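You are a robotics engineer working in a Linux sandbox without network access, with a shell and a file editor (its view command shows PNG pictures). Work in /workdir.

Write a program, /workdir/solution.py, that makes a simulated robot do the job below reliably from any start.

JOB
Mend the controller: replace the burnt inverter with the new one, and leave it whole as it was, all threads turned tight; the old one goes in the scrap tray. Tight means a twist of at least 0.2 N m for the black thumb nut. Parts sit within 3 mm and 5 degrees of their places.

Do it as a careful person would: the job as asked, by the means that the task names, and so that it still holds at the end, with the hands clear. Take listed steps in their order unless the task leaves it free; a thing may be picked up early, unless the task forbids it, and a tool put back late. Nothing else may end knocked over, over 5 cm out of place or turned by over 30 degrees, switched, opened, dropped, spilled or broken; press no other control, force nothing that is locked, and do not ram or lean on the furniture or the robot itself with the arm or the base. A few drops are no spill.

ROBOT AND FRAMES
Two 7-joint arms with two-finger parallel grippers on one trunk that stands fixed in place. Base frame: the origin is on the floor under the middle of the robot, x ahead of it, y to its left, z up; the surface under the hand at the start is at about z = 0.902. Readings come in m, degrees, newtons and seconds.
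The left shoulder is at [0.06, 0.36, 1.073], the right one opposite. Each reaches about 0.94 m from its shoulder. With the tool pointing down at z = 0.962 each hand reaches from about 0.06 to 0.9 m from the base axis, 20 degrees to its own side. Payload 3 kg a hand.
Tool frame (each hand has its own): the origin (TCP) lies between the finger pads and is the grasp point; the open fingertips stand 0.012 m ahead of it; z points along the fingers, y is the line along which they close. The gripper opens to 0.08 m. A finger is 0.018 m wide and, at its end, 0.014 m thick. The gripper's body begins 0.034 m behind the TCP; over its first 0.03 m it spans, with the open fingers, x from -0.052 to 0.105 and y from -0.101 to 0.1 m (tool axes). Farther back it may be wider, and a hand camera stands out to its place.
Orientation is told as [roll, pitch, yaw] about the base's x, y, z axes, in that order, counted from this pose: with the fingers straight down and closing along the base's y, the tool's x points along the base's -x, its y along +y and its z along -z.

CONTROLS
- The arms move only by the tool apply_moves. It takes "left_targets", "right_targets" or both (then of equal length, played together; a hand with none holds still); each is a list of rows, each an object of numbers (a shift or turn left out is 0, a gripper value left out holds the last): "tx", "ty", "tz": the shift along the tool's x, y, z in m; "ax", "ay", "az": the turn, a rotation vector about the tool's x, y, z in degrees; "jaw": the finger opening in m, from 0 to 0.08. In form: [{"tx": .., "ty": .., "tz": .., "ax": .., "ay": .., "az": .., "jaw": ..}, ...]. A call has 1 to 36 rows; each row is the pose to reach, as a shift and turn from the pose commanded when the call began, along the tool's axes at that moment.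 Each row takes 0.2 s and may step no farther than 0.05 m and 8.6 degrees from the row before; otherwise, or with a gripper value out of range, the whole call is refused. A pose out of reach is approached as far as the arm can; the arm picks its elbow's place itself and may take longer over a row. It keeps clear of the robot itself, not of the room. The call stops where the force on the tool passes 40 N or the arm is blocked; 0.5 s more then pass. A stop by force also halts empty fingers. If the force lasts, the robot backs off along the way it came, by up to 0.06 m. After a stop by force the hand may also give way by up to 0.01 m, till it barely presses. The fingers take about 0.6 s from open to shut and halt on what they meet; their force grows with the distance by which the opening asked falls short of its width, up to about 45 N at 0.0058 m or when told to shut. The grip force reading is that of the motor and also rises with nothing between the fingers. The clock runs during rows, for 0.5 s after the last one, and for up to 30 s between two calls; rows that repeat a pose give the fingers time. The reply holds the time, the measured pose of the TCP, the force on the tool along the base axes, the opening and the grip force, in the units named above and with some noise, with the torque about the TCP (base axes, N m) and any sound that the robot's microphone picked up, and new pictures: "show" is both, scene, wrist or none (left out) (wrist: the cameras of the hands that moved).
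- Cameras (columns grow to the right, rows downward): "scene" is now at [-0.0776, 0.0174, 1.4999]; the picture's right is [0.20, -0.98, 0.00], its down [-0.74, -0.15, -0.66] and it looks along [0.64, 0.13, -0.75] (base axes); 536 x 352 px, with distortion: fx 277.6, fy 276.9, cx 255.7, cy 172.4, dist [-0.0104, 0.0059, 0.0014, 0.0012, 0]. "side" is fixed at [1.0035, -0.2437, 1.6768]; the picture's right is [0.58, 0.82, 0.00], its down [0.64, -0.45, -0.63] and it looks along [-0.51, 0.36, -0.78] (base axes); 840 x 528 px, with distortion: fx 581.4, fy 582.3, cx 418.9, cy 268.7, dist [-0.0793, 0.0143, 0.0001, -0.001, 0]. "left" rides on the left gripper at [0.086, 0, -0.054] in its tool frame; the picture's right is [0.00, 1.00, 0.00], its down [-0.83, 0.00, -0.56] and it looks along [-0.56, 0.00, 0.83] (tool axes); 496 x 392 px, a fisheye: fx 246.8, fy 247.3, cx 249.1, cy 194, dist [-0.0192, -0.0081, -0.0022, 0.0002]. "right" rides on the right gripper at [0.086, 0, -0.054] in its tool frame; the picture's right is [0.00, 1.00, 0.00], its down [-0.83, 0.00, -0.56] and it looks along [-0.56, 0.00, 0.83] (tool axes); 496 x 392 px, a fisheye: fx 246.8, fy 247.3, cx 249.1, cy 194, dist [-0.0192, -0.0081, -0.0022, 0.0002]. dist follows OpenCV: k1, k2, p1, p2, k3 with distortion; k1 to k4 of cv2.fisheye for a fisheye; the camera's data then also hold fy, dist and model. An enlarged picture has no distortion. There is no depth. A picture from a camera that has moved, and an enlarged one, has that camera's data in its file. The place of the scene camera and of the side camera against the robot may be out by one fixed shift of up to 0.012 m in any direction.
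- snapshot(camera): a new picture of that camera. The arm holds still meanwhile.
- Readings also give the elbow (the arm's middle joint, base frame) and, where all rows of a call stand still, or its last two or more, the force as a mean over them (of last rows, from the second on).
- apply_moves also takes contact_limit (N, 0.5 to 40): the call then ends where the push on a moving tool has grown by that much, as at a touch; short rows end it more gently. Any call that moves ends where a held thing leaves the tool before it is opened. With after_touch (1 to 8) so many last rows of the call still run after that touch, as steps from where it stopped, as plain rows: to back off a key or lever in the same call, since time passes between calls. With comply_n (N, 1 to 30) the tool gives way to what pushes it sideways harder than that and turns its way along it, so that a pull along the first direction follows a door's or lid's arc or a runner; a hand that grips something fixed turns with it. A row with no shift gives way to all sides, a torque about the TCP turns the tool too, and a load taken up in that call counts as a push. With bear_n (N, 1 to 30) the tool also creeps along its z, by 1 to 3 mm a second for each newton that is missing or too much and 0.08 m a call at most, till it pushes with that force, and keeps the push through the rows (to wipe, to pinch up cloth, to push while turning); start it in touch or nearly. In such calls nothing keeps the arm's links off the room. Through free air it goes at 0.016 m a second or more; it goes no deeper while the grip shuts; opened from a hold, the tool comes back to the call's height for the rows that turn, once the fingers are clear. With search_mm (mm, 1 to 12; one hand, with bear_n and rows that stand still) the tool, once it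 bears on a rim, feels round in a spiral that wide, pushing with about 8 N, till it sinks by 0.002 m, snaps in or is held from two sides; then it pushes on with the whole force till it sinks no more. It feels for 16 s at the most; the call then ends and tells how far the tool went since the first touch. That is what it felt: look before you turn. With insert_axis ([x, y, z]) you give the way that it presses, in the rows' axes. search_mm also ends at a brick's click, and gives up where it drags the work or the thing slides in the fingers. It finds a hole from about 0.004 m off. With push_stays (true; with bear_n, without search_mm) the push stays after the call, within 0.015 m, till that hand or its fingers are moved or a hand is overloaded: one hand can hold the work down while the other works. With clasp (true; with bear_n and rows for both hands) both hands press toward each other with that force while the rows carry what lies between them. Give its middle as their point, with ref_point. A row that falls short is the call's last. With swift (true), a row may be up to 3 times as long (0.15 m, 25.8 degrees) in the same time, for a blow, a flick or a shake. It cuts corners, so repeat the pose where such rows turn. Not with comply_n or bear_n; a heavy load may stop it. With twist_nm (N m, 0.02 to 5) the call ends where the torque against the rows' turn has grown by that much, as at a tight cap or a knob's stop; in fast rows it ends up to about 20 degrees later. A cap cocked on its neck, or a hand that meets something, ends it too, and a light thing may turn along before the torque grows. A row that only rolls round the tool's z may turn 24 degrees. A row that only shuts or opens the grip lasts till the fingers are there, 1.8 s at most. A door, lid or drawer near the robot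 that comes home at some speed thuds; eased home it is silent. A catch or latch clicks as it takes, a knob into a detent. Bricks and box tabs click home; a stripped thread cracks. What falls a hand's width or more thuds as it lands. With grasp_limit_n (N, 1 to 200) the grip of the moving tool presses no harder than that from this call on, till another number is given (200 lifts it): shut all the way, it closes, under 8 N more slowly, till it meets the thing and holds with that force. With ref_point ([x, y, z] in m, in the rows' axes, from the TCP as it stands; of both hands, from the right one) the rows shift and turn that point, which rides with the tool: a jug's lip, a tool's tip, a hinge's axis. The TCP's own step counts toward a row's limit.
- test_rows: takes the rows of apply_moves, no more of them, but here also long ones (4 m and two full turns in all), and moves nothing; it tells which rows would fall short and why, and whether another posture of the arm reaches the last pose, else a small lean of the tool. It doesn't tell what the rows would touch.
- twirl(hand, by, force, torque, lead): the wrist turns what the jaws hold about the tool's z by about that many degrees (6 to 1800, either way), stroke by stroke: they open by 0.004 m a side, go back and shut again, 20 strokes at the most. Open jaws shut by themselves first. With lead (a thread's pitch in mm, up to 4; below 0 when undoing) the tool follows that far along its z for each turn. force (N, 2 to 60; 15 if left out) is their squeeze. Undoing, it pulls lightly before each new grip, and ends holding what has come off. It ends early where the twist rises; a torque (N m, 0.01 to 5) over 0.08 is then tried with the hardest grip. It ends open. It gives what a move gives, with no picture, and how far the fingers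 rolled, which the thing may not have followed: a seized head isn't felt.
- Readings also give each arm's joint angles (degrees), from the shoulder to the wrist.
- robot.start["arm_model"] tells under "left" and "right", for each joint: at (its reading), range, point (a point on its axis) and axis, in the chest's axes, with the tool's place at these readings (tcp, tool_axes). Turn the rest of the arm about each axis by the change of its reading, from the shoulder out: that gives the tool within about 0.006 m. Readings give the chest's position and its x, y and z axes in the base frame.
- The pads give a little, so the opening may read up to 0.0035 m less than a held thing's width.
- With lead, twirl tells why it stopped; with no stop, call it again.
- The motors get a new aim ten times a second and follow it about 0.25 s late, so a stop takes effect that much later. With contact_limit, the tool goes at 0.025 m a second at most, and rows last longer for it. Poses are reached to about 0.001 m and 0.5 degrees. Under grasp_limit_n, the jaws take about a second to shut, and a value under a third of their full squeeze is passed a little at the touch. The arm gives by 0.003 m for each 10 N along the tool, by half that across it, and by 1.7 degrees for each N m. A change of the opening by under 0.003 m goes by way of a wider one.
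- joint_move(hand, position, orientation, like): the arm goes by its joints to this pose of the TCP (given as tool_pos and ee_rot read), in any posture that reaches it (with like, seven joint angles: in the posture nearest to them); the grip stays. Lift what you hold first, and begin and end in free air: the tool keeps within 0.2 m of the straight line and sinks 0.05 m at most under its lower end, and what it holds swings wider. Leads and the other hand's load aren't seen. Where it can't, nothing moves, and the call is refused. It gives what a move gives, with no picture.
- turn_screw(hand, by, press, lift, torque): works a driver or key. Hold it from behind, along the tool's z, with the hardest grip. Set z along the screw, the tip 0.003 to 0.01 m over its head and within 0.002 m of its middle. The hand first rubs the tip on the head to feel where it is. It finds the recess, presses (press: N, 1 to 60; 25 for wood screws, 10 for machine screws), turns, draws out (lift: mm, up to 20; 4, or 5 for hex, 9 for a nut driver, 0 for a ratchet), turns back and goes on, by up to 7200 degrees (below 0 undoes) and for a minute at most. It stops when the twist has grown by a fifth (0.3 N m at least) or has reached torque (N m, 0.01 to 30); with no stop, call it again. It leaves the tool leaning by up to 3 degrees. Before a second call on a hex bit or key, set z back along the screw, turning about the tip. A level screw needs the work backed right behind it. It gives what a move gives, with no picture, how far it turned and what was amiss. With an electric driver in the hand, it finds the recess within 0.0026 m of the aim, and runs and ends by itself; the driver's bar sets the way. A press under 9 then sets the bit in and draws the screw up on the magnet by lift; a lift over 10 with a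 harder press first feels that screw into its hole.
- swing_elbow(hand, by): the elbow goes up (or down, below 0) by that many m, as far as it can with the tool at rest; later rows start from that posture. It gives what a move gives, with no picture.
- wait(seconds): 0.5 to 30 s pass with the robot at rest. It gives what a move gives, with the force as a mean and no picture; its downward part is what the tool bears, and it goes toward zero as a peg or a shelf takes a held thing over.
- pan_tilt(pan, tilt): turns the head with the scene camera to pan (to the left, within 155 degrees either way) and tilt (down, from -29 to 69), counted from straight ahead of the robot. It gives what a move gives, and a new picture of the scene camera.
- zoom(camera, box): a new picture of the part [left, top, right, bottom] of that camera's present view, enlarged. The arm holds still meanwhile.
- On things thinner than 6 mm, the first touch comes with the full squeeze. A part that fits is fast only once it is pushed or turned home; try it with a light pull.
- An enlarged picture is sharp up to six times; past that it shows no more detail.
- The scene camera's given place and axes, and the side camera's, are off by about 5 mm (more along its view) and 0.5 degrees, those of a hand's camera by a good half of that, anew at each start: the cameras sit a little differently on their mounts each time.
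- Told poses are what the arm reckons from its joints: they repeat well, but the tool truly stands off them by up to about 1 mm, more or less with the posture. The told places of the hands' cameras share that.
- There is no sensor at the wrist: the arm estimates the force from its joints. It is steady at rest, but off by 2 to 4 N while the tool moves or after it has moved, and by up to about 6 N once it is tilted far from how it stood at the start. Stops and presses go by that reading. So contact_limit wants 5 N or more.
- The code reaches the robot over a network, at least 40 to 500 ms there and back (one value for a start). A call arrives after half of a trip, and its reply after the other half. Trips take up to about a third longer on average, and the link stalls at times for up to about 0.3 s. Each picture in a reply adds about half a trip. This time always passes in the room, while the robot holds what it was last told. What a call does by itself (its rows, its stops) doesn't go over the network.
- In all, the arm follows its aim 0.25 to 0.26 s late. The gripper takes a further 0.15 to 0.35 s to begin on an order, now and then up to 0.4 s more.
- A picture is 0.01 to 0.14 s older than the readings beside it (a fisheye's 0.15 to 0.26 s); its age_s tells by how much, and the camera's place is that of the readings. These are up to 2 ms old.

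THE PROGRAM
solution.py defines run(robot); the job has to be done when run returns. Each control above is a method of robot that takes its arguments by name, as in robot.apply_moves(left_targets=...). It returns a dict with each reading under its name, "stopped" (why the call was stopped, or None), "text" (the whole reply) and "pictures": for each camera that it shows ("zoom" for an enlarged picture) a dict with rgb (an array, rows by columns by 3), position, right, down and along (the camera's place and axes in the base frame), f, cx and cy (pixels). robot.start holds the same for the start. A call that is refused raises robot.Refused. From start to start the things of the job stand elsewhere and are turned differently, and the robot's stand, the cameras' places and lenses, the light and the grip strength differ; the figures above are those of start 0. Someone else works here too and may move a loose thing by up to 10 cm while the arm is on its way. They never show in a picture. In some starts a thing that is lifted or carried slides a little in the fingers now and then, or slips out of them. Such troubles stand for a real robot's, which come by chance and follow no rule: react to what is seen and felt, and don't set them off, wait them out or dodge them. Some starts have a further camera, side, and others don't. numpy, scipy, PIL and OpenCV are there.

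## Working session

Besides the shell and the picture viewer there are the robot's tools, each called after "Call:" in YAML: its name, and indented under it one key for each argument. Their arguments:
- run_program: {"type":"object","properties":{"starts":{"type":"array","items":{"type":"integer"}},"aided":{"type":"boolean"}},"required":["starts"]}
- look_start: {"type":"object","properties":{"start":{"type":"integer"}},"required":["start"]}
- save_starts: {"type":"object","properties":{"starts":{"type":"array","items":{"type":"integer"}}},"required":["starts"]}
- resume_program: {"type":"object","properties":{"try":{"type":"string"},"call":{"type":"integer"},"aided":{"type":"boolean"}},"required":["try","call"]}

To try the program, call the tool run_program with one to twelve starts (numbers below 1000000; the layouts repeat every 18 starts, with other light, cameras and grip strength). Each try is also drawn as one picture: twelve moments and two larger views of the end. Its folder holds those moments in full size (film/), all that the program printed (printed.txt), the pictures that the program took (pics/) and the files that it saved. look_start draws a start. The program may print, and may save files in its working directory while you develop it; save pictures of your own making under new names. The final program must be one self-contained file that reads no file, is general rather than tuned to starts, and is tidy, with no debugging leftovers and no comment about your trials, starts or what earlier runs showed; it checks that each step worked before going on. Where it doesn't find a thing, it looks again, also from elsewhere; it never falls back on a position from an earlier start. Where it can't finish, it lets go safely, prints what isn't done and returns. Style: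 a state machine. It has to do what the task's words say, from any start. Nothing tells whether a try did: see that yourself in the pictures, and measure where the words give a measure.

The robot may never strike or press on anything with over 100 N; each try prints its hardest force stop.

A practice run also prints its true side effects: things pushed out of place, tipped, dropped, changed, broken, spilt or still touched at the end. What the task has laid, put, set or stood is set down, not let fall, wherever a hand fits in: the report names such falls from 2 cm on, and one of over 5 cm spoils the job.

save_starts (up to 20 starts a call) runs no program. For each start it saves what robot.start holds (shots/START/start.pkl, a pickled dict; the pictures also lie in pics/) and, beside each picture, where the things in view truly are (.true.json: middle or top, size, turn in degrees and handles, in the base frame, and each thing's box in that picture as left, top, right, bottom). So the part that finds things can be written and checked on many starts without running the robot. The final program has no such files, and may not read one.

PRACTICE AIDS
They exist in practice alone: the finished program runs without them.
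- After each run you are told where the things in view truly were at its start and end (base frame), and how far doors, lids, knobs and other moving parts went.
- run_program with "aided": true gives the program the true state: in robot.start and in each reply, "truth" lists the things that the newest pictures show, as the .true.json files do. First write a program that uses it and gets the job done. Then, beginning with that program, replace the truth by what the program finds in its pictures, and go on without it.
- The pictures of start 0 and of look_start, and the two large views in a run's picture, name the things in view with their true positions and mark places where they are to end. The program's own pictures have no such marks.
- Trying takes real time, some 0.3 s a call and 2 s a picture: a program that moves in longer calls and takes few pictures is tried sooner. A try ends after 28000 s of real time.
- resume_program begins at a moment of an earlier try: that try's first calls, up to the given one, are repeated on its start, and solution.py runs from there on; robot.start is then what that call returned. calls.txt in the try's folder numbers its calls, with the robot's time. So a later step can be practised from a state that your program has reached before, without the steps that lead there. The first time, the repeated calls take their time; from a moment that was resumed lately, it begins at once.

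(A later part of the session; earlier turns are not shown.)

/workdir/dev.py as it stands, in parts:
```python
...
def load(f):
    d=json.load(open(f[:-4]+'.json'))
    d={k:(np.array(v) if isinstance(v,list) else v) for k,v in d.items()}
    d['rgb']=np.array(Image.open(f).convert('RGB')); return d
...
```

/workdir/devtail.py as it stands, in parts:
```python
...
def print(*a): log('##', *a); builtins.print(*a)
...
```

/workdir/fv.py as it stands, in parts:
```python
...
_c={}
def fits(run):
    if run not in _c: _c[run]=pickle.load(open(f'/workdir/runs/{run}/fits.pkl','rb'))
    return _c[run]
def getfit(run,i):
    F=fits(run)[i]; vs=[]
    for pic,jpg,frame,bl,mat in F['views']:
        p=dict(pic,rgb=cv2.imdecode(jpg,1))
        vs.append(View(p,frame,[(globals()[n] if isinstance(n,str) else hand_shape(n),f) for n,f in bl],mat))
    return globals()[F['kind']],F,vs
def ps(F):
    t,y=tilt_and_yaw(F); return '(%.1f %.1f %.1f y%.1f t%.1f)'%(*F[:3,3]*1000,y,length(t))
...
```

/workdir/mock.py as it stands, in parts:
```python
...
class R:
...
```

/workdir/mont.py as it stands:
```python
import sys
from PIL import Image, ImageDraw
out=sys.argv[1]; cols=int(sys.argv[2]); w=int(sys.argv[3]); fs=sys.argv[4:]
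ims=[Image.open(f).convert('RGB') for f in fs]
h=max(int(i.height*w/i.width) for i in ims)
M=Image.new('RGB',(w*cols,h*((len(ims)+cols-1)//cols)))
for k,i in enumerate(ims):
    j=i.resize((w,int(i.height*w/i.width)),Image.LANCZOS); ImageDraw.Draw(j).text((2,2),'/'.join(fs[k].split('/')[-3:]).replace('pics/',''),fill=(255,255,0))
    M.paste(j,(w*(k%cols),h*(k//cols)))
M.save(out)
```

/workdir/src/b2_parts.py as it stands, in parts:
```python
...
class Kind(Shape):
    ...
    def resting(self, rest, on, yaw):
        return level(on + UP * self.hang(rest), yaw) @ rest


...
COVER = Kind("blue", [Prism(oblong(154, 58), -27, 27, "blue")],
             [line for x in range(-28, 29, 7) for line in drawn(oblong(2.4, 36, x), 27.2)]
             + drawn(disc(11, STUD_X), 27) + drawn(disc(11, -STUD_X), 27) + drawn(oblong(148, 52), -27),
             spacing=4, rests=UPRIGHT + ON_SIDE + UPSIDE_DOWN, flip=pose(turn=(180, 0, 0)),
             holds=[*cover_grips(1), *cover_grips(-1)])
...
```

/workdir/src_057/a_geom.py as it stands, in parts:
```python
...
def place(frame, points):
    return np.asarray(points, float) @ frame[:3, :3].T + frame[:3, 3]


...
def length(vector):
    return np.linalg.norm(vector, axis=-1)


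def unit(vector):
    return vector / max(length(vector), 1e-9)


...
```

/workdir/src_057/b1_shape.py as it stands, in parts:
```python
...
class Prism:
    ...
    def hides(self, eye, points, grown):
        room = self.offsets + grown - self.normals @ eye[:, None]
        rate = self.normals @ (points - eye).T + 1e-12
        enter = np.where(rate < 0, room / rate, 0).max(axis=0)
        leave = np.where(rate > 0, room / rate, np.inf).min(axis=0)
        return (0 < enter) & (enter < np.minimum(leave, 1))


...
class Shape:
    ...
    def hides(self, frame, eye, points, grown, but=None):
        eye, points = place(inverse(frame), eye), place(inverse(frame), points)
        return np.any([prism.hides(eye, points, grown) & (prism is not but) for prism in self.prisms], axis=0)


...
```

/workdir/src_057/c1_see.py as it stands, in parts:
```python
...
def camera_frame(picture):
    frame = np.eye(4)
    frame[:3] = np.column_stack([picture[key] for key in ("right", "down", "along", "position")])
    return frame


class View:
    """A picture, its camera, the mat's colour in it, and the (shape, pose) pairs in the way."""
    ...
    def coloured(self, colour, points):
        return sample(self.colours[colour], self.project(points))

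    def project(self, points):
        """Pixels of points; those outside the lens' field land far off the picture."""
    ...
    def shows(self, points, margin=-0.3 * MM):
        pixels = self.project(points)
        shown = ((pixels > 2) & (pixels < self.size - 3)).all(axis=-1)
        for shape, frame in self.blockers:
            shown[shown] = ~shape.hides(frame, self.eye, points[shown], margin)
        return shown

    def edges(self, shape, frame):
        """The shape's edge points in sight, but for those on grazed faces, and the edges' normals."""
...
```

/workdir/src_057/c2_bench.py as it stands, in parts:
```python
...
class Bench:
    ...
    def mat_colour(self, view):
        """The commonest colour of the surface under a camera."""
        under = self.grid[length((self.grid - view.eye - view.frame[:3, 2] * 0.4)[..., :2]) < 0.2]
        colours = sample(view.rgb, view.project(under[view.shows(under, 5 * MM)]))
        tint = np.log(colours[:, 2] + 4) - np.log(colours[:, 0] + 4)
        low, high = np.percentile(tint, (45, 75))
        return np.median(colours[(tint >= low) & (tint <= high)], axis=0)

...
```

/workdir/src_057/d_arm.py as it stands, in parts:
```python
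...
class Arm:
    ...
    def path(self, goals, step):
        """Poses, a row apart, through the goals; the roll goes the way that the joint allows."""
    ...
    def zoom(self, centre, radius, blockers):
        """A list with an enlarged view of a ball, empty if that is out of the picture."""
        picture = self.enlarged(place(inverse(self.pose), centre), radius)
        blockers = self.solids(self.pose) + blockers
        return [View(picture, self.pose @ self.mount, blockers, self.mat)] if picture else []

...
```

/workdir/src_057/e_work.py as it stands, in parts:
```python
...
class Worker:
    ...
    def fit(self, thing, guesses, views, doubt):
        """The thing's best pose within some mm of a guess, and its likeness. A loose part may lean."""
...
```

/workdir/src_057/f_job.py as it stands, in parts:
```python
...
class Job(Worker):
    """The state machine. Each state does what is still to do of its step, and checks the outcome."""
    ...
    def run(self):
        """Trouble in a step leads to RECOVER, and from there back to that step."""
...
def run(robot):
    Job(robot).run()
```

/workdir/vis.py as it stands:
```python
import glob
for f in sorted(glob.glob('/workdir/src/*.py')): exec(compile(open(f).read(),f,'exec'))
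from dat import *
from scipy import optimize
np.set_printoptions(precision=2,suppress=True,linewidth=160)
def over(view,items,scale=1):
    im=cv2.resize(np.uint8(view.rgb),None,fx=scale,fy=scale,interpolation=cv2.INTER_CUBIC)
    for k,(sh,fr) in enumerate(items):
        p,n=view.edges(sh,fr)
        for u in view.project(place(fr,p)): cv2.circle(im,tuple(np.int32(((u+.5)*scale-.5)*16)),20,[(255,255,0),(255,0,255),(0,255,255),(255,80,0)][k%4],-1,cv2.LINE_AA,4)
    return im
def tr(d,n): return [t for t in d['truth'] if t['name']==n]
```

View /workdir/v/m.png

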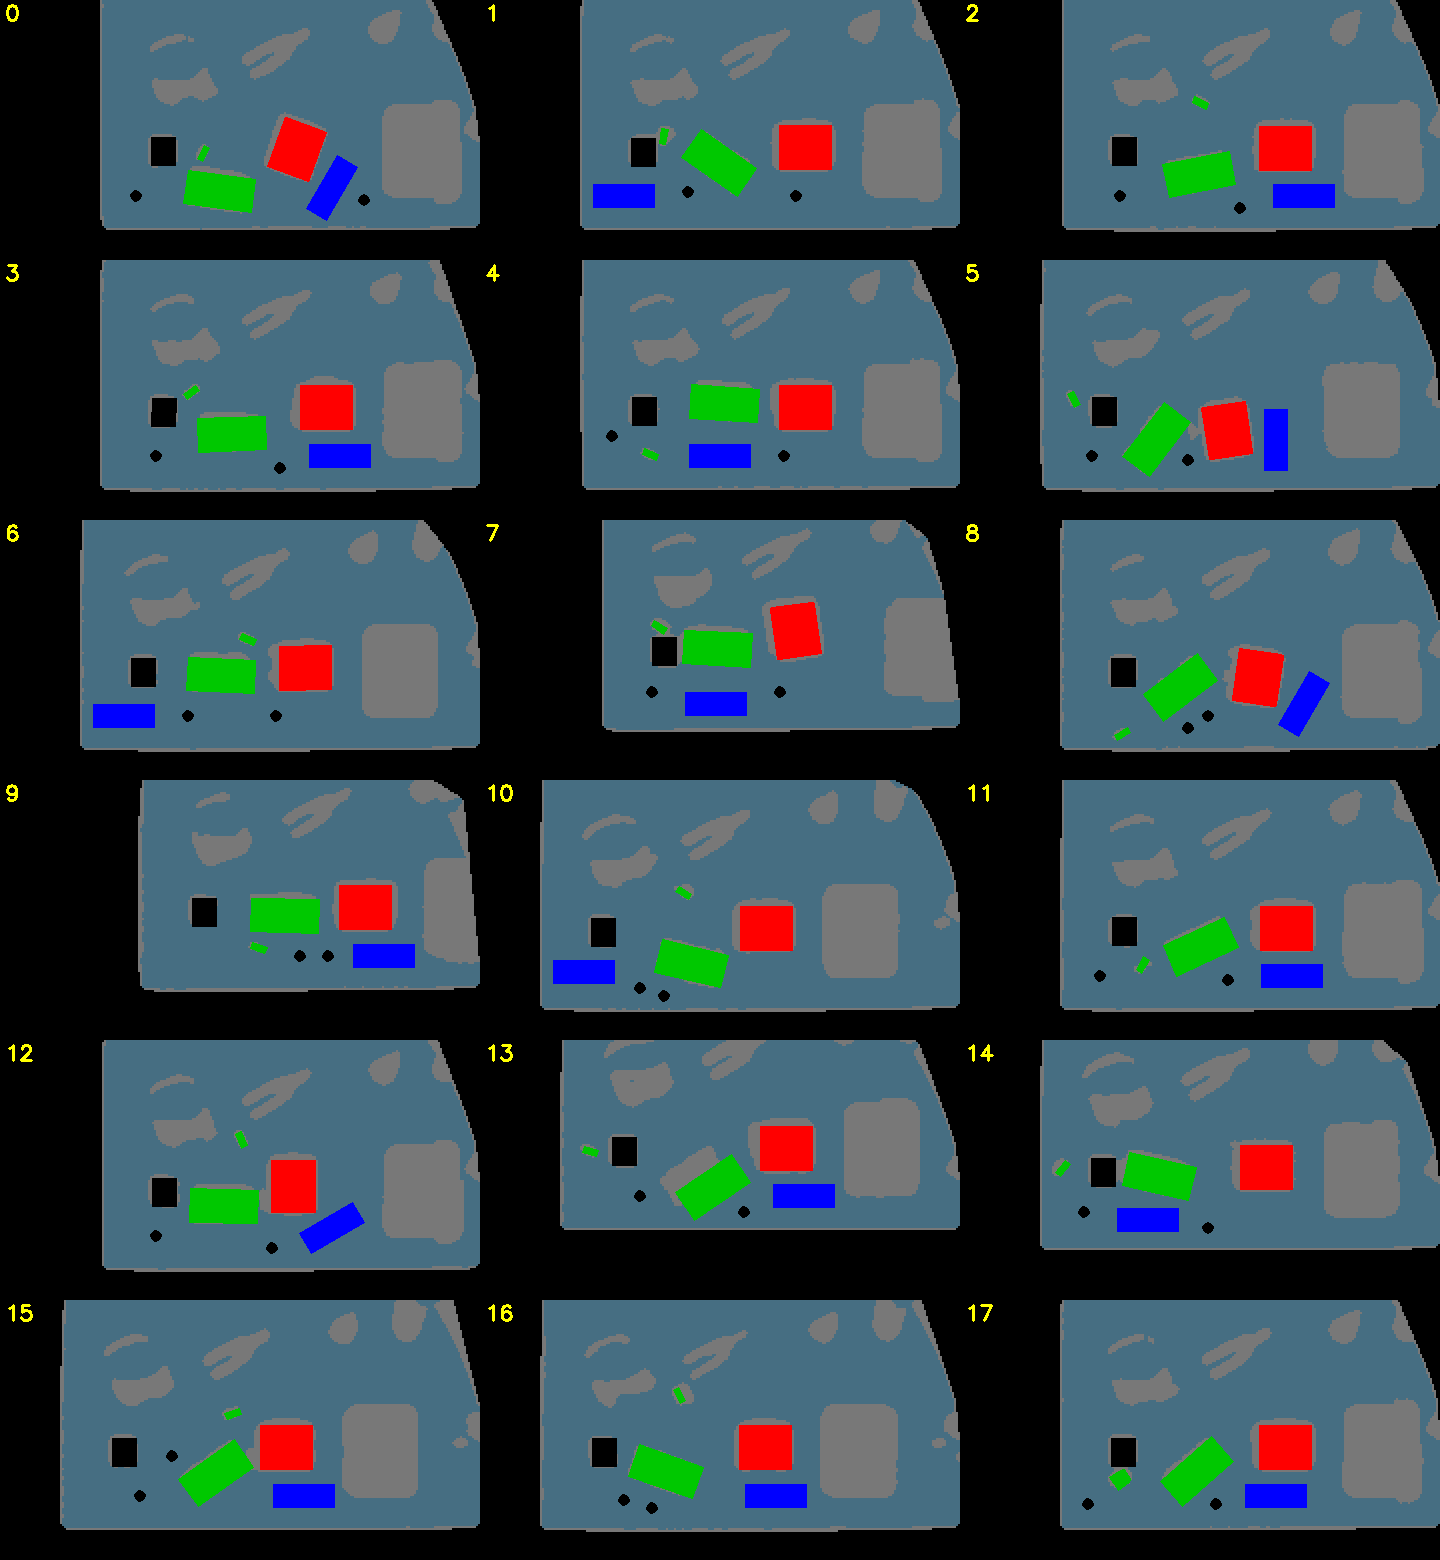

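```bash
cd /workdir && python3 - <<'E'
import json,glob,os,subprocess
fs=[f for f in sorted(glob.glob('runs/057_start339/pics/*zoom.png')) if 259<=int(os.path.basename(f)[:3])<=380]
print(len(fs))
subprocess.run(['python3','mont.py','m339b.png','8','190',*fs])
E
grep -n "DOUBTFUL\|PLAIN" src/*.py; for f in $(grep -l slipped runs/0{20,21,24,29,33,34}_*/log.txt); do echo $f; grep -B4 "slipped" $f | cut -c1-130; done 2>/dev/null | head -90
```

```text
36
src/c1_see.py:3:DOUBTFUL, PLAIN = 0.28, 0.5      # degrees of likeness between a model and the pictures
src/d_arm.py:331:            if alike < PLAIN and (fit := best_fit(kind, guesses, views, spread))[1] > 1.15 * alike:
src/e_work.py:125:        best, most = None, DOUBTFUL
src/e_work.py:133:            if most > PLAIN:
src/e_work.py:157:            changes = dice.normal(0, scatter, (30 if 0.1 < alike < PLAIN else 0, 6))
src/e_work.py:198:            if alike > PLAIN:
runs/021_start16/log.txt
 710.4   lower l (590.8 -141.2 950.2 y-90.4 t0.6) q[ 50  40 -10  79   8  62 -51] w75.2 F[-0.1  0.3  0.6]
 713.9   settle [-0.83 -0.1  -0.31] 0.4
 715.7   seize l (589.6 -140.4 949.2 y-90.4 t0.5) q[ 51  39 -10  80   7  61 -51] w57.6 F[-4.4  1.1 -1.3]
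 718.1    stop: stopped in row 10 (left hand): the held thing left the tool; the commanded pose is now the
 718.1 ## put the cover on: the cover slipped out of the fingers
runs/024_start37/log.txt
 371.1   lower r (672.8 0.9 973.0 y55.8 t14.0) q[ 14  29  17  98  -3  42 -25] w70.7 F[-1.6 -2.3 -0.7]
 375.1   settle [ 0.43  0.44 -0.22] 0.1
 376.9   seize r (672.9 1.5 972.7 y55.8 t13.7) q[ 15  29  17  98  -3  42 -25] w57.8 F[-0.4 -2.4 -2.2]
 379.2    stop: stopped in row 8 (right hand): the held thing left the tool; the commanded pose is now the
 379.2 ## take the cover off: the cover slipped out of the fingers
runs/024_start48/log.txt
 744.1   lower l (591.2 219.3 916.1 y-60.1 t0.3) q[ -2  13  17 127  -6  40 -41] w38.4 F[ 0.  -0.3  1.1]
 748.5   settle [-0.03 -0.39  0.22] 0.5
 749.9   seize l (590.3 218.6 916.3 y-59.6 t0.4) q[ -2  13  17 127  -6  41 -41] w23.4 F[ 0.1 -0.5 -0.4]
 753.0    stop: stopped in row 12 (left hand): the held thing left the tool; the commanded pose is now the
 753.0 ## do the nuts up tight: the thumb nut slipped out of the fingers
runs/024_start53/log.txt
 965.5   lower r (560.0 272.5 927.6 y179.5 t60.1) q[ 56  48   4  78 -82  51 -66] w29.2 F[2.5 1.1 0.3]
 965.5   settle [-0.15  0.02 -0.01] 0.2
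 966.7   seize r (560.1 272.5 927.8 y179.4 t59.6) q[ 56  48   4  78 -82  51 -66] w15.5 F[1.4 2.7 1. ]
 969.6    stop: stopped in row 12 (right hand): the held thing left the tool; the commanded pose is now th
 969.6 ## put the burnt inverter in the scrap tray: the burnt inverter slipped out of the fingers
--
1325.0   lower r (590.7 -259.9 949.2 y89.3 t0.3) q[ -3   8  14 128  -2  44 -77] w71.1 F[ 0.3  3.1 -1.1]
1327.4   settle [ 0.34  0.13 -0.1 ] 0.2
1329.2   seize r (590.4 -260.0 949.2 y89.3 t0.2) q[ -3   8  14 128  -2  44 -77] w57.8 F[ 2.8  3.5 -1.8]
1331.2    stop: stopped in row 8 (right hand): the held thing left the tool; the commanded pose is now the
1331.2 ## put the cover on: the cover slipped out of the fingers
runs/029_start108/log.txt
 322.4   travel r (589.8 -220.2 1027.8 y150.3 t0.4) q[ -12    3   28  122   -2   55 -134] w24.5 F[-1.   0.4 -0.3]
 322.4    fit#29 NUT n6 v1 (-1.0 0.0 7.9 y111.8 t179.9) like 0.73 
 322.4   load True [-1.02  0.01  7.9 ] (588.9 -219.8 1019.9 y139.1 t0.3) 
 327.5    stop: stopped in row 20 (right hand): the held thing left the tool; the commanded pose is now th
 327.5 ## take the nuts off: the thumb nut slipped out of the fingers
runs/033_start112/log.txt
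 352.9   lower r (720.1 -11.2 972.5 y86.4 t0.2) q[ 24  42   5  71  -4  67 -57] w71.4 F[1.  1.1 2.4]
 354.1   settle [-0.12 -0.01 -0.22] 0.3
 355.8   seize r (719.4 -11.6 971.7 y86.4 t0.2) q[ 24  42   5  71  -4  67 -57] w57.8 F[0.3 1.6 1.1]
 358.1    stop: stopped in row 9 (right hand): the held thing left the tool; the commanded pose is now the
 358.1 ## take the cover off: the cover slipped out of the fingers
runs/033_start117/log.txt
 572.6   lower r (656.7 -46.5 941.1 y161.3 t9.9) q[  17   27   13  103  -18   45 -120] w50.4 F[ 0.5 -1.2  2.1]
 575.6   settle [ 0.06  0.02 -0.2 ] 0.5
 577.8   seize r (656.7 -46.6 941.3 y161.1 t10.4) q[  17   27   13  103  -19   45 -120] w37.5 F[ 0.  -1.6  1.1]
 581.0    stop: stopped in row 12 (right hand): the held thing left the tool; the commanded pose is now th
 581.0 ## plug the new inverter in: the new inverter slipped out of the fingers
runs/033_start138/log.txt
 196.8   free True
 198.7   seize l (663.8 100.2 1010.9 y57.9 t0.2) q[ 43  24 -23  98  10  61  75] w24.7 F[-0.2 -0.5 -1.4]
 202.6    >> heard: thud
 202.6    stop: stopped in row 8 (left hand): the held thing left the tool; the commanded pose is now the 
 202.6 ## take the nuts off: the thumb nut slipped out of the fingers
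runs/034_start127/log.txt
 359.0   lower l (672.7 0.4 973.2 y-124.0 t0.5) q[ 30  34   0  85   0  61 -93] w71.3 F[0.2 0.6 0.5]
 362.5   settle [-0.35  0.28 -0.04] 0.2
 364.2   seize l (671.9 0.6 972.9 y-123.9 t0.1) q[ 30  34   0  84   0  62 -94] w57.8 F[ 0.4  0.7 -0.7]
 366.1    stop: stopped in row 7 (left hand): the held thing left the tool; the commanded pose is now the 
 366.1 ## take the cover off: the cover slipped out of the fingers
--
 807.0   lower l (590.0 240.0 948.5 y-90.3 t0.2) q[  4   9   9 127  -2  44 -76] w70.8 F[ 1.3  1.3 -1.1]
 810.5   settle [ 0.18  0.57 -0.46] 0.4
 812.1   seize l (590.1 241.2 948.8 y-89.7 t0.2) q[  4   9   9 127  -2  44 -76] w57.8 F[-0.1  1.6  0.3]
 814.9    stop: stopped in row 11 (left hand): the held thing left the tool; the commanded pose is now the
 814.9 ## plug the new inverter in: the cover slipped out of the fingers
--
 896.1   lower l (581.9 239.2 948.8 y-87.0 t0.1) q[  7   7   6 129  -1  44 -73] w71.0 F[0.7 0.4 1.1]
 896.1   settle [ 0.17 -0.3  -0.19] 0.3
 897.8   seize l (581.8 239.1 948.9 y-86.6 t0.1) q[  7   7   6 129  -1  44 -73] w57.8 F[-0.5  0.6  0.9]
 901.1    stop: stopped in row 12 (left hand): the held thing left the tool; the commanded pose is now the
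 901.1 ## plug the new inverter in: the cover slipped out of the fingers
--
1483.1   lower l (728.9 290.6 949.0 y-0.2 t0.2) q[10 29 -5 97  3 55  4] w70.8 F[ 0.5  0.9 -0.1]
1486.8   settle [-0.61  0.82 -0.7 ] 0.3
1488.5   seize l (728.9 290.6 948.3 y0.3 t0.4) q[10 29 -5 97  4 55  4] w57.8 F[-2.1  1.1  0.8]
1490.5    stop: stopped in row 8 (left hand): the held thing left the tool; the commanded pose is now the 
1490.5 ## put the cover on: the cover slipped out of the fingers
```

View /workdir/m339b.png

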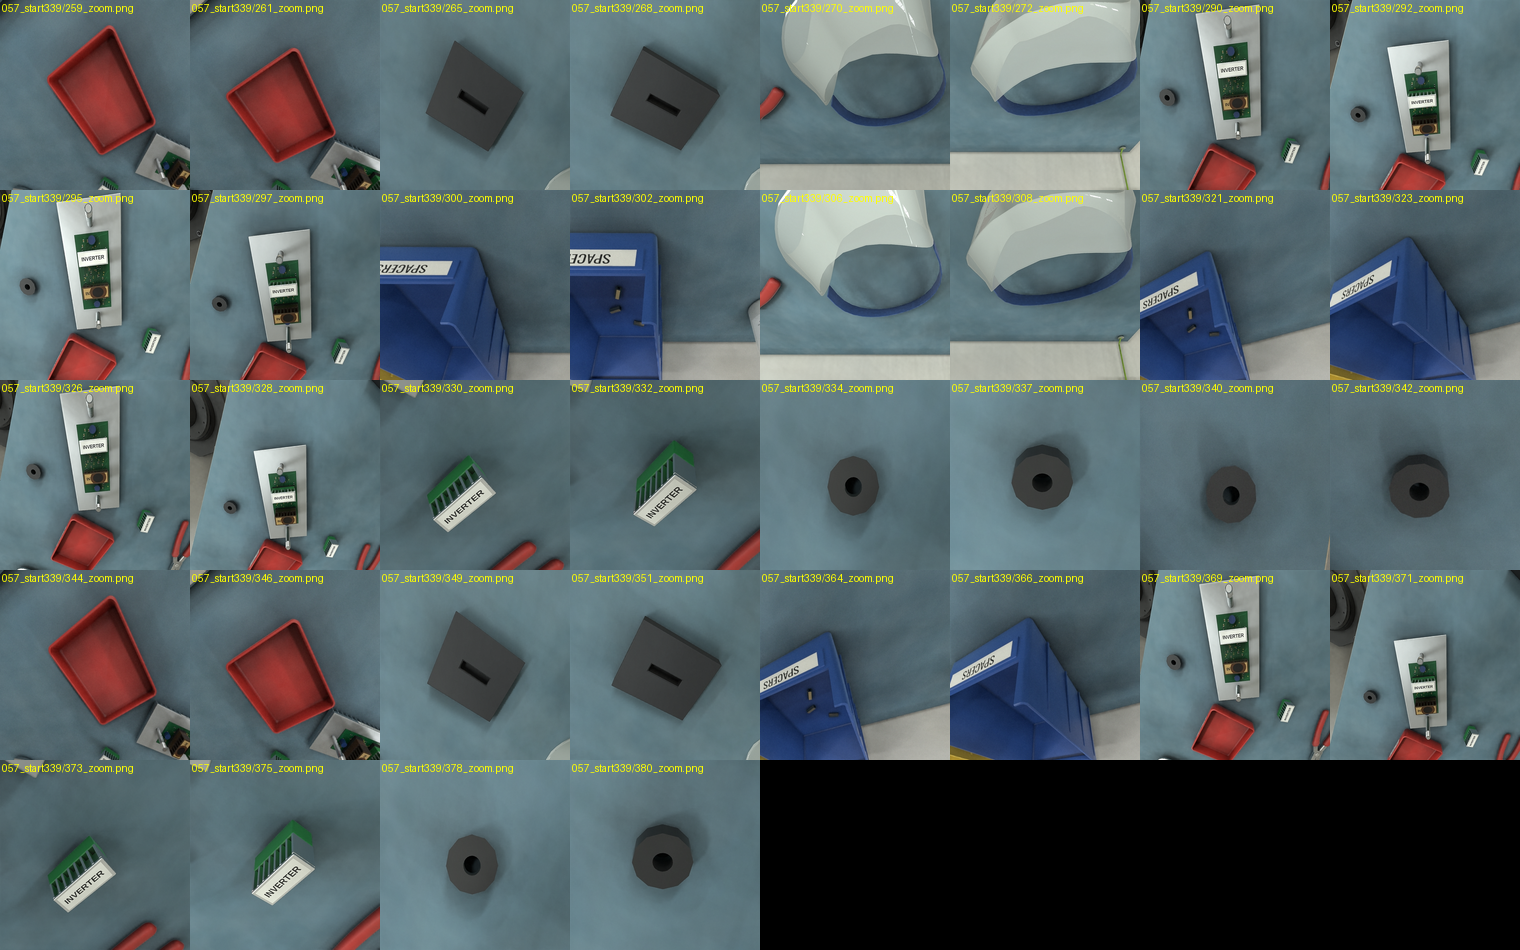

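```bash
cd /workdir && cat src/c1_see.py && cat mock.py
```

```text
# ---------------------------------------------------------------- pictures

DOUBTFUL, PLAIN = 0.28, 0.5      # degrees of likeness between a model and the pictures


def camera_frame(picture):
    frame = np.eye(4)
    frame[:3] = np.column_stack([picture[key] for key in ("right", "down", "along", "position")])
    return frame


class View:
    """A picture, its camera, the mat's colour in it, and the (shape, pose) pairs in the way."""

    def __init__(self, picture, frame, blockers=(), mat=None):
        self.frame, self.eye, self.blockers, self.mat = frame, frame[:3, 3], blockers, mat
        self.rgb = np.float32(picture["rgb"])
        self.size = np.array(self.rgb.shape[1::-1])
        self.focal = np.array([picture["f"], picture.get("fy", picture["f"])])
        self.centre = np.array([picture["cx"], picture["cy"]])
        self.fisheye = picture["dist"] if picture.get("model") == "fisheye" else None
        smooth = cv2.GaussianBlur(np.sqrt(self.rgb + 4), (0, 0), 1.4 if self.fisheye is None else 0.7)
        self.slopes = [cv2.Sobel(smooth, cv2.CV_32F, *order) for order in ((1, 0), (0, 1))]

    def colours(self):
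        """A mask for each colour. Colours are judged against the mat's, which takes out the cast."""
        smooth = cv2.GaussianBlur(self.rgb, (0, 0), 2 if self.fisheye is None else 0.8)
        red, green, blue = np.log((smooth + 4) / (self.mat + 4)).transpose(2, 0, 1)
        red, blue = red - green, blue - green
        masks = {"mat": (np.hypot(red, blue) < 0.16) & (red - blue < 0.12) & (abs(green + 0.2) < 0.65),
                 "black": (np.hypot(red - 0.15, blue + 0.08) < 0.14) & (red - blue > 0.1) & (green < 0.1),
                 "blue": (blue > 0.16) & (red < 0.1),
                 "red": (red > 0.55) & (blue > -0.35),
                 "green": (red < -0.15) & (blue < -0.2),
                 "brown": (red > 0.28) & (blue < -0.35 * red)}
        return {name: np.float32(mask) for name, mask in masks.items()}

    def coloured(self, colour, points):
        return sample(self.colours[colour], self.project(points))

    def project(self, points):
        """Pixels of points; those outside the lens' field land far off the picture."""
        local = place(inverse(self.frame), points)
        aside = length(local[..., :2]) + 1e-12
        angle = np.arctan2(aside, local[..., 2])
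        if self.fisheye is None:
            radius = np.tan(angle)
        else:
            radius = angle * np.polyval([*self.fisheye[::-1], 1], angle ** 2)
        radius = np.where(angle < 1.05, radius, 10)
        return local[..., :2] * (radius / aside)[..., None] * self.focal + self.centre

    def shows(self, points, margin=-0.3 * MM):
        pixels = self.project(points)
        shown = ((pixels > 2) & (pixels < self.size - 3)).all(axis=-1)
        for shape, frame in self.blockers:
            shown[shown] = ~shape.hides(frame, self.eye, points[shown], margin)
        return shown

    def edges(self, shape, frame):
        """The shape's edge points in sight, but for those on grazed faces, and the edges' normals."""
        points = place(frame, shape.points)
        keep = self.shows(points)
        across = np.linalg.svd([frame[:3, 3] - self.eye])[2][1:] * 0.16 * length(frame[:3, 3] - self.eye)
        for aside in (*across, *-across):
            keep[keep] = ~shape.hides(frame, self.eye + aside, points[keep], -0.15 * MM)
        along = self.project(place(frame, shape.points + MM * shape.tangents)) - self.project(points)
        normals = along[:, ::-1] * (1, -1) / (length(along)[:, None] + 1e-9)
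        return shape.points[keep], normals[keep]

    def edge_profiles(self, pixels, normals, reach):
        """Strength (0 to 1) of the edges that cross each normal, pixel by pixel."""
        spots = pixels[:, None] + np.arange(-reach, reach + 1)[:, None] * normals[:, None]
        slope_x, slope_y = (sample(slope, spots) for slope in self.slopes)
        x, y = normals.T[:, :, None, None]
        across, along = length(slope_x * x + slope_y * y), length(slope_x * y - slope_y * x)
        peak = across >= ndimage.maximum_filter1d(across, 3, axis=1)
        strength = np.maximum(across - 1.5 * along - 0.15, 0) * peak
        return strength / (strength + 0.6)


def sample(image, pixels):
    if pixels.ndim == 2:
        return sample(image, pixels[None])[0]
    return cv2.remap(image, np.float32(pixels), None, cv2.INTER_LINEAR)


def nudged(frame, change):
    """Shifts and turns a pose about its own origin, along the base's axes."""
    result = pose(turn=change[3:]) @ frame
    result[:3, 3] = frame[:3, 3] + change[:3]
    return result


class EdgeProbe:
    """A shape's edge points in one view, and how well the picture supports them when offset."""

    def __init__(self, shape, frame, view, spread):
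        points, self.normals = view.edges(shape, frame)
        self.view, self.pixels, self.count = view, view.project(place(frame, points)), len(points)
        moved = [view.project(place(nudged(frame, change), points)) for change in np.diag(spread) / 100]
        self.rates = 100 * ((moved - self.pixels) * self.normals).sum(axis=-1)
        self.table = None

    def tabulate(self, basis):
        sway = np.minimum(length((basis @ self.rates).T), 80)
        width = max(1.0, np.median(sway) / 6)
        peaks = self.view.edge_profiles(self.pixels, self.normals, int(2.5 * sway.max() + 3 * width))
        bell = -0.5 * (np.arange(-int(3 * width), int(3 * width) + 1) / width) ** 2
        self.table = np.exp(ndimage.grey_dilation(np.log(peaks + 1e-4), structure=bell[None]))

    def support(self, changes):
        span = self.table.shape[1]
        spot = np.clip(np.float32(changes @ self.rates) + span // 2, 0, span - 1.01)
        index, part = spot.astype(int) + np.arange(self.count) * span, spot % 1
        return (self.table.take(index) * (1 - part) + self.table.take(index + 1) * part).sum(axis=-1)


def fit_edges(shape, guess, views, spread, stages=(1, 0.25, 0.08, 0.025)):
    """The pose near a guess where the shape's edges match the pictures, and the share that do.

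    The spread tells how far off the guess may be: three shifts in mm, three turns in degrees.
    Each stage is a random search, narrower than the last in what the pictures can tell apart.
    """
    spread = np.multiply(spread, [MM, MM, MM, 1, 1, 1])
    dice = np.random.default_rng(0)
    found, match = np.zeros(6), 0.0
    for stage in stages:
        probes = [EdgeProbe(shape, nudged(guess, found * spread), view, spread) for view in views]
        probes = [probe for probe in probes if probe.count > 15]
        if not probes:
            return guess, 0.0
        count = sum(probe.count for probe in probes)
        rates = np.hstack([probe.rates / np.mean(length(probe.rates.T)) for probe in probes])
        effects, ways = np.linalg.eigh(rates @ rates.T / count)
        basis = (ways * stage / np.sqrt(np.maximum(effects, stage ** 2))).T * (spread > 0)
        for probe in probes:
            probe.tabulate(basis)
        best = np.zeros((1, 6))
        for scatter in (1, 0.5, 0.3, 0.15, 0.08):
            parents = best[dice.integers(len(best), size=500)]
            tries = np.vstack([best, parents + scatter * dice.normal(size=parents.shape) @ basis])
            shares = sum(probe.support(tries) for probe in probes) / count
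            order = np.argsort(0.004 * length(found + tries) ** 2 - shares)
            best, match = tries[order[:25]], shares[order[0]]
        found = found + best[0]
        match *= min(1.0, count / (0.15 * len(shape.points)))       # a glimpse proves little
    return nudged(guess, found * spread), match


def likeness(kind, frame, match, views):
    """The share of matching edges, less if the parts in sight lack their colours."""
    shares = [0.5] * 10
    for view, prism in itertools.product(views, kind.prisms):
        points = place(frame, 0.85 * prism.skin + 0.15 * prism.corners.mean(axis=0))
        points = points[view.shows(points) & ~kind.hides(frame, view.eye, points, 0.8 * MM, but=prism)]
        if prism.colour and len(points):
            shares.extend(view.coloured(prism.colour, points))
    return match * min(1.0, 0.2 + 1.6 * np.mean(shares))


def around(frame, radius):
    """A pose, and six more on a level ring round it."""
    return [frame] + [shifted(frame, (*offset, 0)) for offset in disc(2 * radius, sides=6)]


def best_fit(kind, guesses, views, spread):
    """The best pose that any of the guesses leads to, and its likeness."""
    def ranked(starts, **effort):
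        fits = [fit_edges(kind, start, views, spread, **effort) for start in starts]
        fits = [(frame, likeness(kind, frame, match, views)) for frame, match in fits]
        return sorted(fits, key=lambda fit: -fit[1])

    if len(guesses) > 4:
        guesses = [frame for frame, _ in ranked(guesses, stages=(1, 0.25))[:4]]
    return ranked(guesses)[0]


def label_patch(view, module):
    """The lettering on a module's top, seen square on."""
    x, y = np.mgrid[-5:5:51j, -16.5:16.5:166j]
    points = place(module, np.dstack([x, y, np.full_like(x, 21)]) * MM)
    return sample(view.rgb, view.project(points)).mean(axis=-1)


def reads_same_way(patch, other):
    same, opposite = (cv2.matchTemplate(patch, np.ascontiguousarray(turned[8:-8, 6:-6]), cv2.TM_CCOEFF_NORMED).max()
                      for turned in (other, other[::-1, ::-1]))
    return same >= opposite


from fv import *
import json
class R:
    def __init__(s,i): s.start=pickle.load(open(f'/workdir/shots/{i}/start.pkl','rb'))
def truth(i):
    T={}
    for f in glob.glob(f'/workdir/shots/{i}/**/*.true.json',recursive=True):
        d=json.load(open(f)); d=d if isinstance(d,list) else d.get('things',d)
        for t in d: T[t['name']]=t
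    return T
def restore(run,k):
    J=Job(R(int(run.split('start')[1])%18)); B=J.bench
    B.bare,B.top,B.clutter,ts=pickle.load(open(f'/workdir/runs/{run}/bench{k}.pkl','rb'))
    for t,s in zip(B.things,ts): t.seated,t.loose_pose,t.seat=s
    deghost(B); return J
def chartim(B):
    H=np.zeros(B.top.shape); np.maximum.at(H.ravel(),B.look_up(np.arange(H.size).reshape(H.shape),B.clutter),B.clutter[:,2]-.902)
    return cv2.resize(np.uint8(np.dstack([np.where(H>0,60+H*2200,0),B.bare*120,B.top*80+(B.relief()[...,2]-.902)*1700]))[::-1,::-1],None,fx=2,fy=2,interpolation=0)
def deghost(B):
    V=np.zeros((9,*B.top.shape),bool); c=np.rint((B.clutter-B.grid[0,0])[:,:2]/B.CELL).astype(int); z=np.rint((B.clutter[:,2]-.907)/.01).astype(int).clip(0,8)
    V[z,c[:,0],c[:,1]]=1; L,n=ndimage.label(V,np.ones((3,3,3))); keep=np.isin(L,L[:2])&V
    B.clutter=B.clutter[keep[z,c[:,0],c[:,1]]]
```

```bash
cd /workdir && export OMP_NUM_THREADS=1 && cat fv.py | head -40 && cat > t42.py <<'E'
from mock import *
from PIL import Image
def pic(f):
    d=json.load(open(f+'.json')); d['rgb']=np.array(Image.open(f+'.png').convert('RGB')); return d
P='runs/057_start339/pics/'
J=Job(R(15)); B=J.bench
p=pic(P+'229_right'); mat=B.mat_colour(View(p,camera_frame(p))); J.cover.seated=False
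ims=[]
for pair in ((300,302),(321,323),(364,366)):
    ps_=[pic(P+'%d_zoom'%i) for i in pair]; vs=[View(p,camera_frame(p),[],mat) for p in ps_]
    A=0;b=0
    for v in vs:
        d=unit(v.frame[:3,:3]@np.append((v.size/2-v.centre)/v.focal,1)); M=np.eye(3)-np.outer(d,d); A=A+M; b=b+M@v.eye
    c=np.linalg.solve(A,b); print(pair,c)
    spot=np.array([*c[:2],.902]); res=[]
    for rest in COVER.rests:
        fr,al=J.fit(J.cover,[COVER.resting(rest,spot,y) for y in range(0,180,20)],vs,8); res.append((al,fr)); print('  %.2f'%al,ps(fr))
    al,fr=max(res,key=lambda r:r[0])
    for v in vs:
        im=np.uint8(v.rgb).copy()
        for q in v.project(place(fr,v.edges(COVER,fr)[0])): cv2.circle(im,tuple(np.int32(q)),1,(255,255,0))
        ims.append(cv2.resize(im,(400,400)))
cv2.imwrite('v/m.png',np.vstack([np.hstack(ims[0::2]),np.hstack(ims[1::2])])[...,::-1])
E
time python3 t42.py
```

```text
from vis import *
_c={}
def fits(run):
    if run not in _c: _c[run]=pickle.load(open(f'/workdir/runs/{run}/fits.pkl','rb'))
    return _c[run]
def getfit(run,i):
    F=fits(run)[i]; vs=[]
    for pic,jpg,frame,bl,mat in F['views']:
        p=dict(pic,rgb=cv2.imdecode(jpg,1))
        vs.append(View(p,frame,[(globals()[n] if isinstance(n,str) else hand_shape(n),f) for n,f in bl],mat))
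    return globals()[F['kind']],F,vs
def ps(F):
    t,y=tilt_and_yaw(F); return '(%.1f %.1f %.1f y%.1f t%.1f)'%(*F[:3,3]*1000,y,length(t))
if __name__=='__main__':
    import sys
    w=int(sys.argv[1]); ims=[]
    for a in sys.argv[2:]:
        if 'start' in a: run=a; continue
        items=[]
        for i in a.split(','):
            k,F,vs=getfit(run,int(i)); items.append((k,F['result'][0]))
        ims+=[over(v,items) for v in vs]
    sheet(ims,min(len(ims),1400//w),w)
(300, 302) [ 0.89 -0.6   0.98]
  0.05 (901.8 -603.7 929.2 y100.0 t0.0)
  0.14 (902.9 -607.3 984.5 y88.7 t110.6)
  0.19 (901.0 -620.4 992.8 y117.2 t86.7)
  0.19 (897.5 -635.7 934.9 y4.1 t86.1)
  0.10 (899.7 -625.0 948.4 y-9.3 t111.6)
  0.15 (916.0 -637.0 938.8 y-162.0 t171.8)
(321, 323) [ 0.89 -0.59  0.98]
  0.04 (893.5 -596.8 928.0 y97.3 t0.0)
  0.24 (923.9 -605.6 999.8 y64.4 t109.2)
  -0.14 (881.4 -630.8 985.2 y111.4 t80.3)
  0.19 (916.2 -635.3 937.2 y-8.5 t90.3)
  0.17 (898.1 -632.8 948.7 y4.2 t86.9)
  0.08 (895.0 -605.6 929.8 y158.9 t0.0)
(364, 366) [ 0.89 -0.59  0.98]
  0.04 (886.5 -596.9 929.7 y104.1 t0.0)
  0.19 (904.8 -590.5 992.1 y58.0 t88.1)
  0.19 (913.6 -611.6 989.5 y104.8 t83.7)
  0.17 (904.2 -635.2 932.1 y-2.1 t90.0)
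  0.09 (889.0 -604.7 929.7 y159.2 t90.0)
  0.08 (893.5 -604.2 929.4 y157.9 t0.0)
real	0m45.007s
user	0m44.910s
sys	0m0.096s
```

View /workdir/v/m.png

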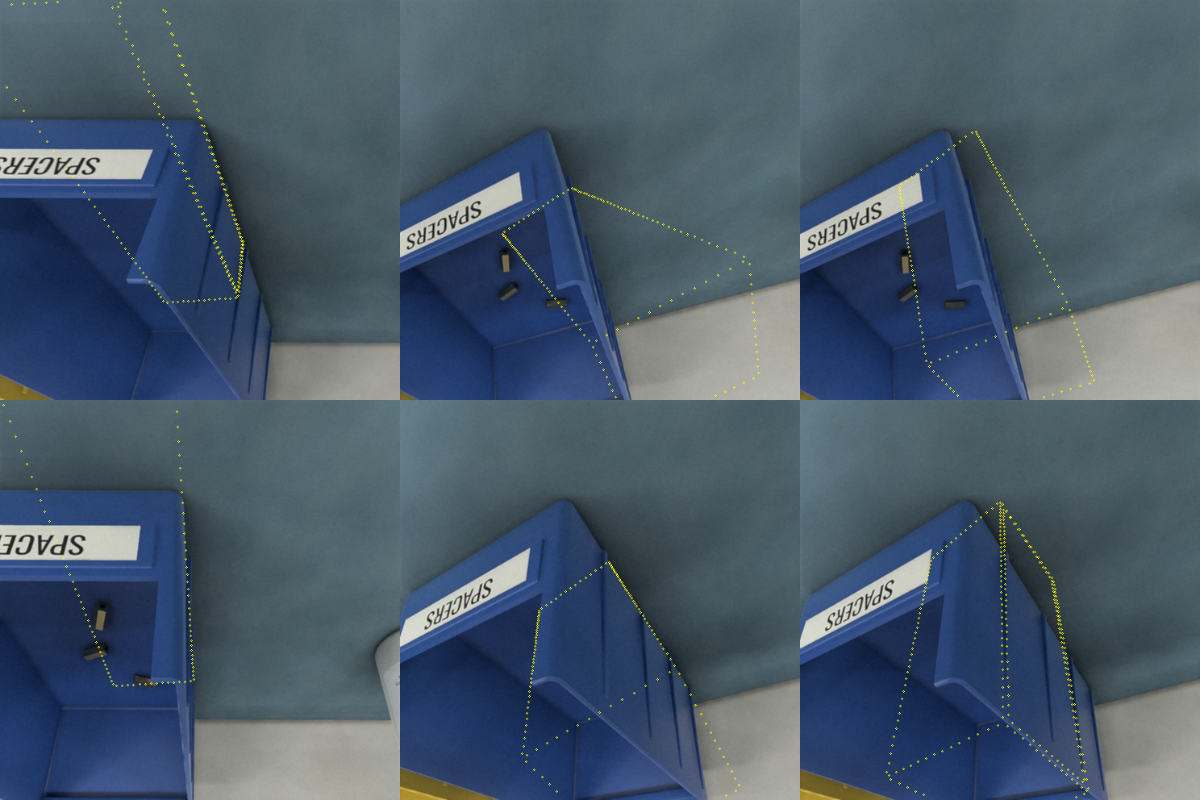

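```bash
cd /workdir && export OMP_NUM_THREADS=1 && cat src/b1_shape.py | sed -n 30,90p && cat > t43.py <<'E'
from mock import *
from PIL import Image
from multiprocessing import Pool
import fv
cv2.setNumThreads(1)
def spill(kind, frame, views):
    shares=[0.0]*10
    for view in views:
        points=place(frame,1.4*kind.skin)
        points=points[view.shows(points)&~kind.hides(frame,view.eye,2*points-view.eye,0.08*kind.radius)]
        if len(points): shares.extend(view.coloured(kind.colour,points))
    return np.mean(shares)
def one(r):
    o=[]
    try: Fs=fits(r)
    except Exception: return o
    for i,F in enumerate(Fs):
        if len(F['views'])==2 and F['spread'][0] in (8,5) and F['result'][1]>.28 and length(F['views'][0][2][:3,3]-F['views'][1][2][:3,3])<.1:
            k,F,vs=getfit(r,i); o.append((F['kind'],r,i,F['result'][1],spill(k,F['result'][0],vs)))
    fv._c.clear()
    return o
if __name__=='__main__':
    def pic(f):
        d=json.load(open(f+'.json')); d['rgb']=np.array(Image.open(f+'.png').convert('RGB')); return d
    P='runs/057_start339/pics/'
    J=Job(R(15)); B=J.bench
    p=pic(P+'229_right'); mat=B.mat_colour(View(p,camera_frame(p))); J.cover.seated=False
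    for pair in ((321,323),):
      vs=[View(p,camera_frame(p),[],mat) for p in [pic(P+'%d_zoom'%i) for i in pair]]
      for spot in ([.89,-.59,.902],[.93,-.6,.902]):
        for rest in COVER.rests:
            fr,al=J.fit(J.cover,[COVER.resting(rest,np.array(spot),y) for y in range(0,180,20)],vs,8); print('  %.2f spill %.2f'%(al,spill(COVER,fr,vs)),ps(fr))
    rs=[r[5:] for r in sorted(glob.glob('runs/0[2-5]*')) if r[5:8]>='024' and glob.glob(r+'/fits.pkl')]
    with Pool(2) as p: A=sum(p.map(one,rs),[])
    pickle.dump(A,open('spill.pkl','wb'))
    for k in sorted({a[0] for a in A}):
        L=np.array([a[3:] for a in A if a[0]==k]); print(k,len(L),'like',np.percentile(L[:,0],[0,5,25,50]).round(2),'spill',np.percentile(L[:,1],[50,75,95,100]).round(2))
    for a in A:
        if a[0]=='COVER' and (a[3]<.45 or a[4]>.1): print(a[1],a[2],'%.2f %.2f'%a[3:])
E
time python3 t43.py
```

```text
        return (0 < enter) & (enter < np.minimum(leave, 1))


def loop(points):
    return list(zip(points, np.roll(points, -1, axis=0)))


def oblong(size_x, size_y, x=0, y=0):
    return np.array([(1, 1), (-1, 1), (-1, -1), (1, -1)]) * (size_x / 2, size_y / 2) + (x, y)


def disc(diameter, x=0, sides=16):
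    angles = 2 * np.pi * np.arange(sides) / sides
    return diameter / 2 * np.column_stack([np.cos(angles), np.sin(angles)]) + (x, 0)


def drawn(outline, z):
    """The lines of an outline that is painted on, or cut into, a level face."""
    return loop(np.column_stack([outline, np.full(len(outline), z)]) * MM)


class Shape:
    """Prisms, and points spread along their edges and along further lines."""

    def __init__(self, prisms, lines=(), spacing=2):
        self.prisms = prisms
        self.corners = np.vstack([prism.corners for prism in prisms])
        self.skin = np.vstack([prism.skin for prism in prisms])
        points, tangents = [], []
        for start, end in itertools.chain(lines, *(prism.lines for prism in prisms)):
            count = max(1, round(length(end - start) / (spacing * MM)))
            points += [start + (end - start) * (step + 0.5) / count for step in range(count)]
            tangents += [(end - start) / length(end - start)] * count
        self.points, self.tangents = np.array(points), np.array(tangents)

    def distance(self, frame, points):
        points = place(inverse(frame), points)
        return np.min([prism.distance(points) for prism in self.prisms], axis=0)

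    def clears(self, frame, points, gap):
        corners = place(frame, self.corners)
        for axis, (low, high) in enumerate(zip(corners.min(axis=0) - gap, corners.max(axis=0) + gap)):
            points = points.compress((points[:, axis] > low) & (points[:, axis] < high), axis=0)
        return not len(points) or self.distance(frame, points).min() >= gap

    def hang(self, frame):
        """How far the lowest corner lies under the origin."""
        return -(self.corners @ frame[2, :3]).min()

    def bottom(self, frame):
        return frame[2, 3] - self.hang(frame)

    def hides(self, frame, eye, points, grown, but=None):
        eye, points = place(inverse(frame), eye), place(inverse(frame), points)
        return np.any([prism.hides(eye, points, grown) & (prism is not but) for prism in self.prisms], axis=0)


def skins(solids):
    return np.vstack([np.zeros((0, 3))] + [place(frame, shape.skin) for shape, frame in solids])


  0.06 spill 0.52 (905.9 -598.6 929.5 y99.2 t0.0)
  0.19 spill 0.38 (906.0 -590.8 991.5 y57.1 t87.9)
  0.15 spill 0.13 (909.1 -607.7 981.9 y98.2 t90.0)
  0.09 spill 0.53 (909.0 -592.3 933.1 y90.6 t90.0)
  0.06 spill 0.70 (897.3 -586.3 932.3 y132.5 t88.6)
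  0.09 spill 0.49 (914.0 -595.6 928.8 y90.2 t0.0)
  -0.32 spill 0.65 (962.4 -637.1 961.9 y-2.4 t29.0)
  0.26 spill 0.36 (952.6 -623.2 988.4 y19.1 t89.0)
  0.32 spill 0.33 (943.4 -631.8 992.1 y92.9 t89.0)
  0.29 spill 0.26 (954.6 -632.1 944.2 y1.4 t88.1)
  0.24 spill 0.26 (954.6 -633.3 942.6 y-2.0 t92.5)
  0.23 spill 0.31 (943.4 -635.5 942.9 y167.2 t173.6)
BASE 61 like [0.48 0.51 0.6  0.66] spill [0. 0. 0. 0.]
BURNT 8 like [0.29 0.3  0.41 0.48] spill [0.   0.04 0.2  0.22]
COVER 140 like [0.4  0.66 0.72 0.75] spill [0.   0.   0.   0.18]
HOLDER 142 like [0.51 0.59 0.62 0.65] spill [0.   0.   0.01 0.05]
MODULE 126 like [0.28 0.31 0.53 0.59] spill [0.   0.   0.3  0.56]
NUT 201 like [0.31 0.42 0.56 0.67] spill [0.   0.   0.11 0.17]
TRAY 142 like [0.59 0.61 0.72 0.76] spill [0. 0. 0. 0.]
032_start57 75 0.41 0.18
032_start57 87 0.40 0.17
032_start57 99 0.41 0.18
046_start274 21 0.45 0.00
real	0m48.561s
user	0m56.648s
sys	0m0.897s
```

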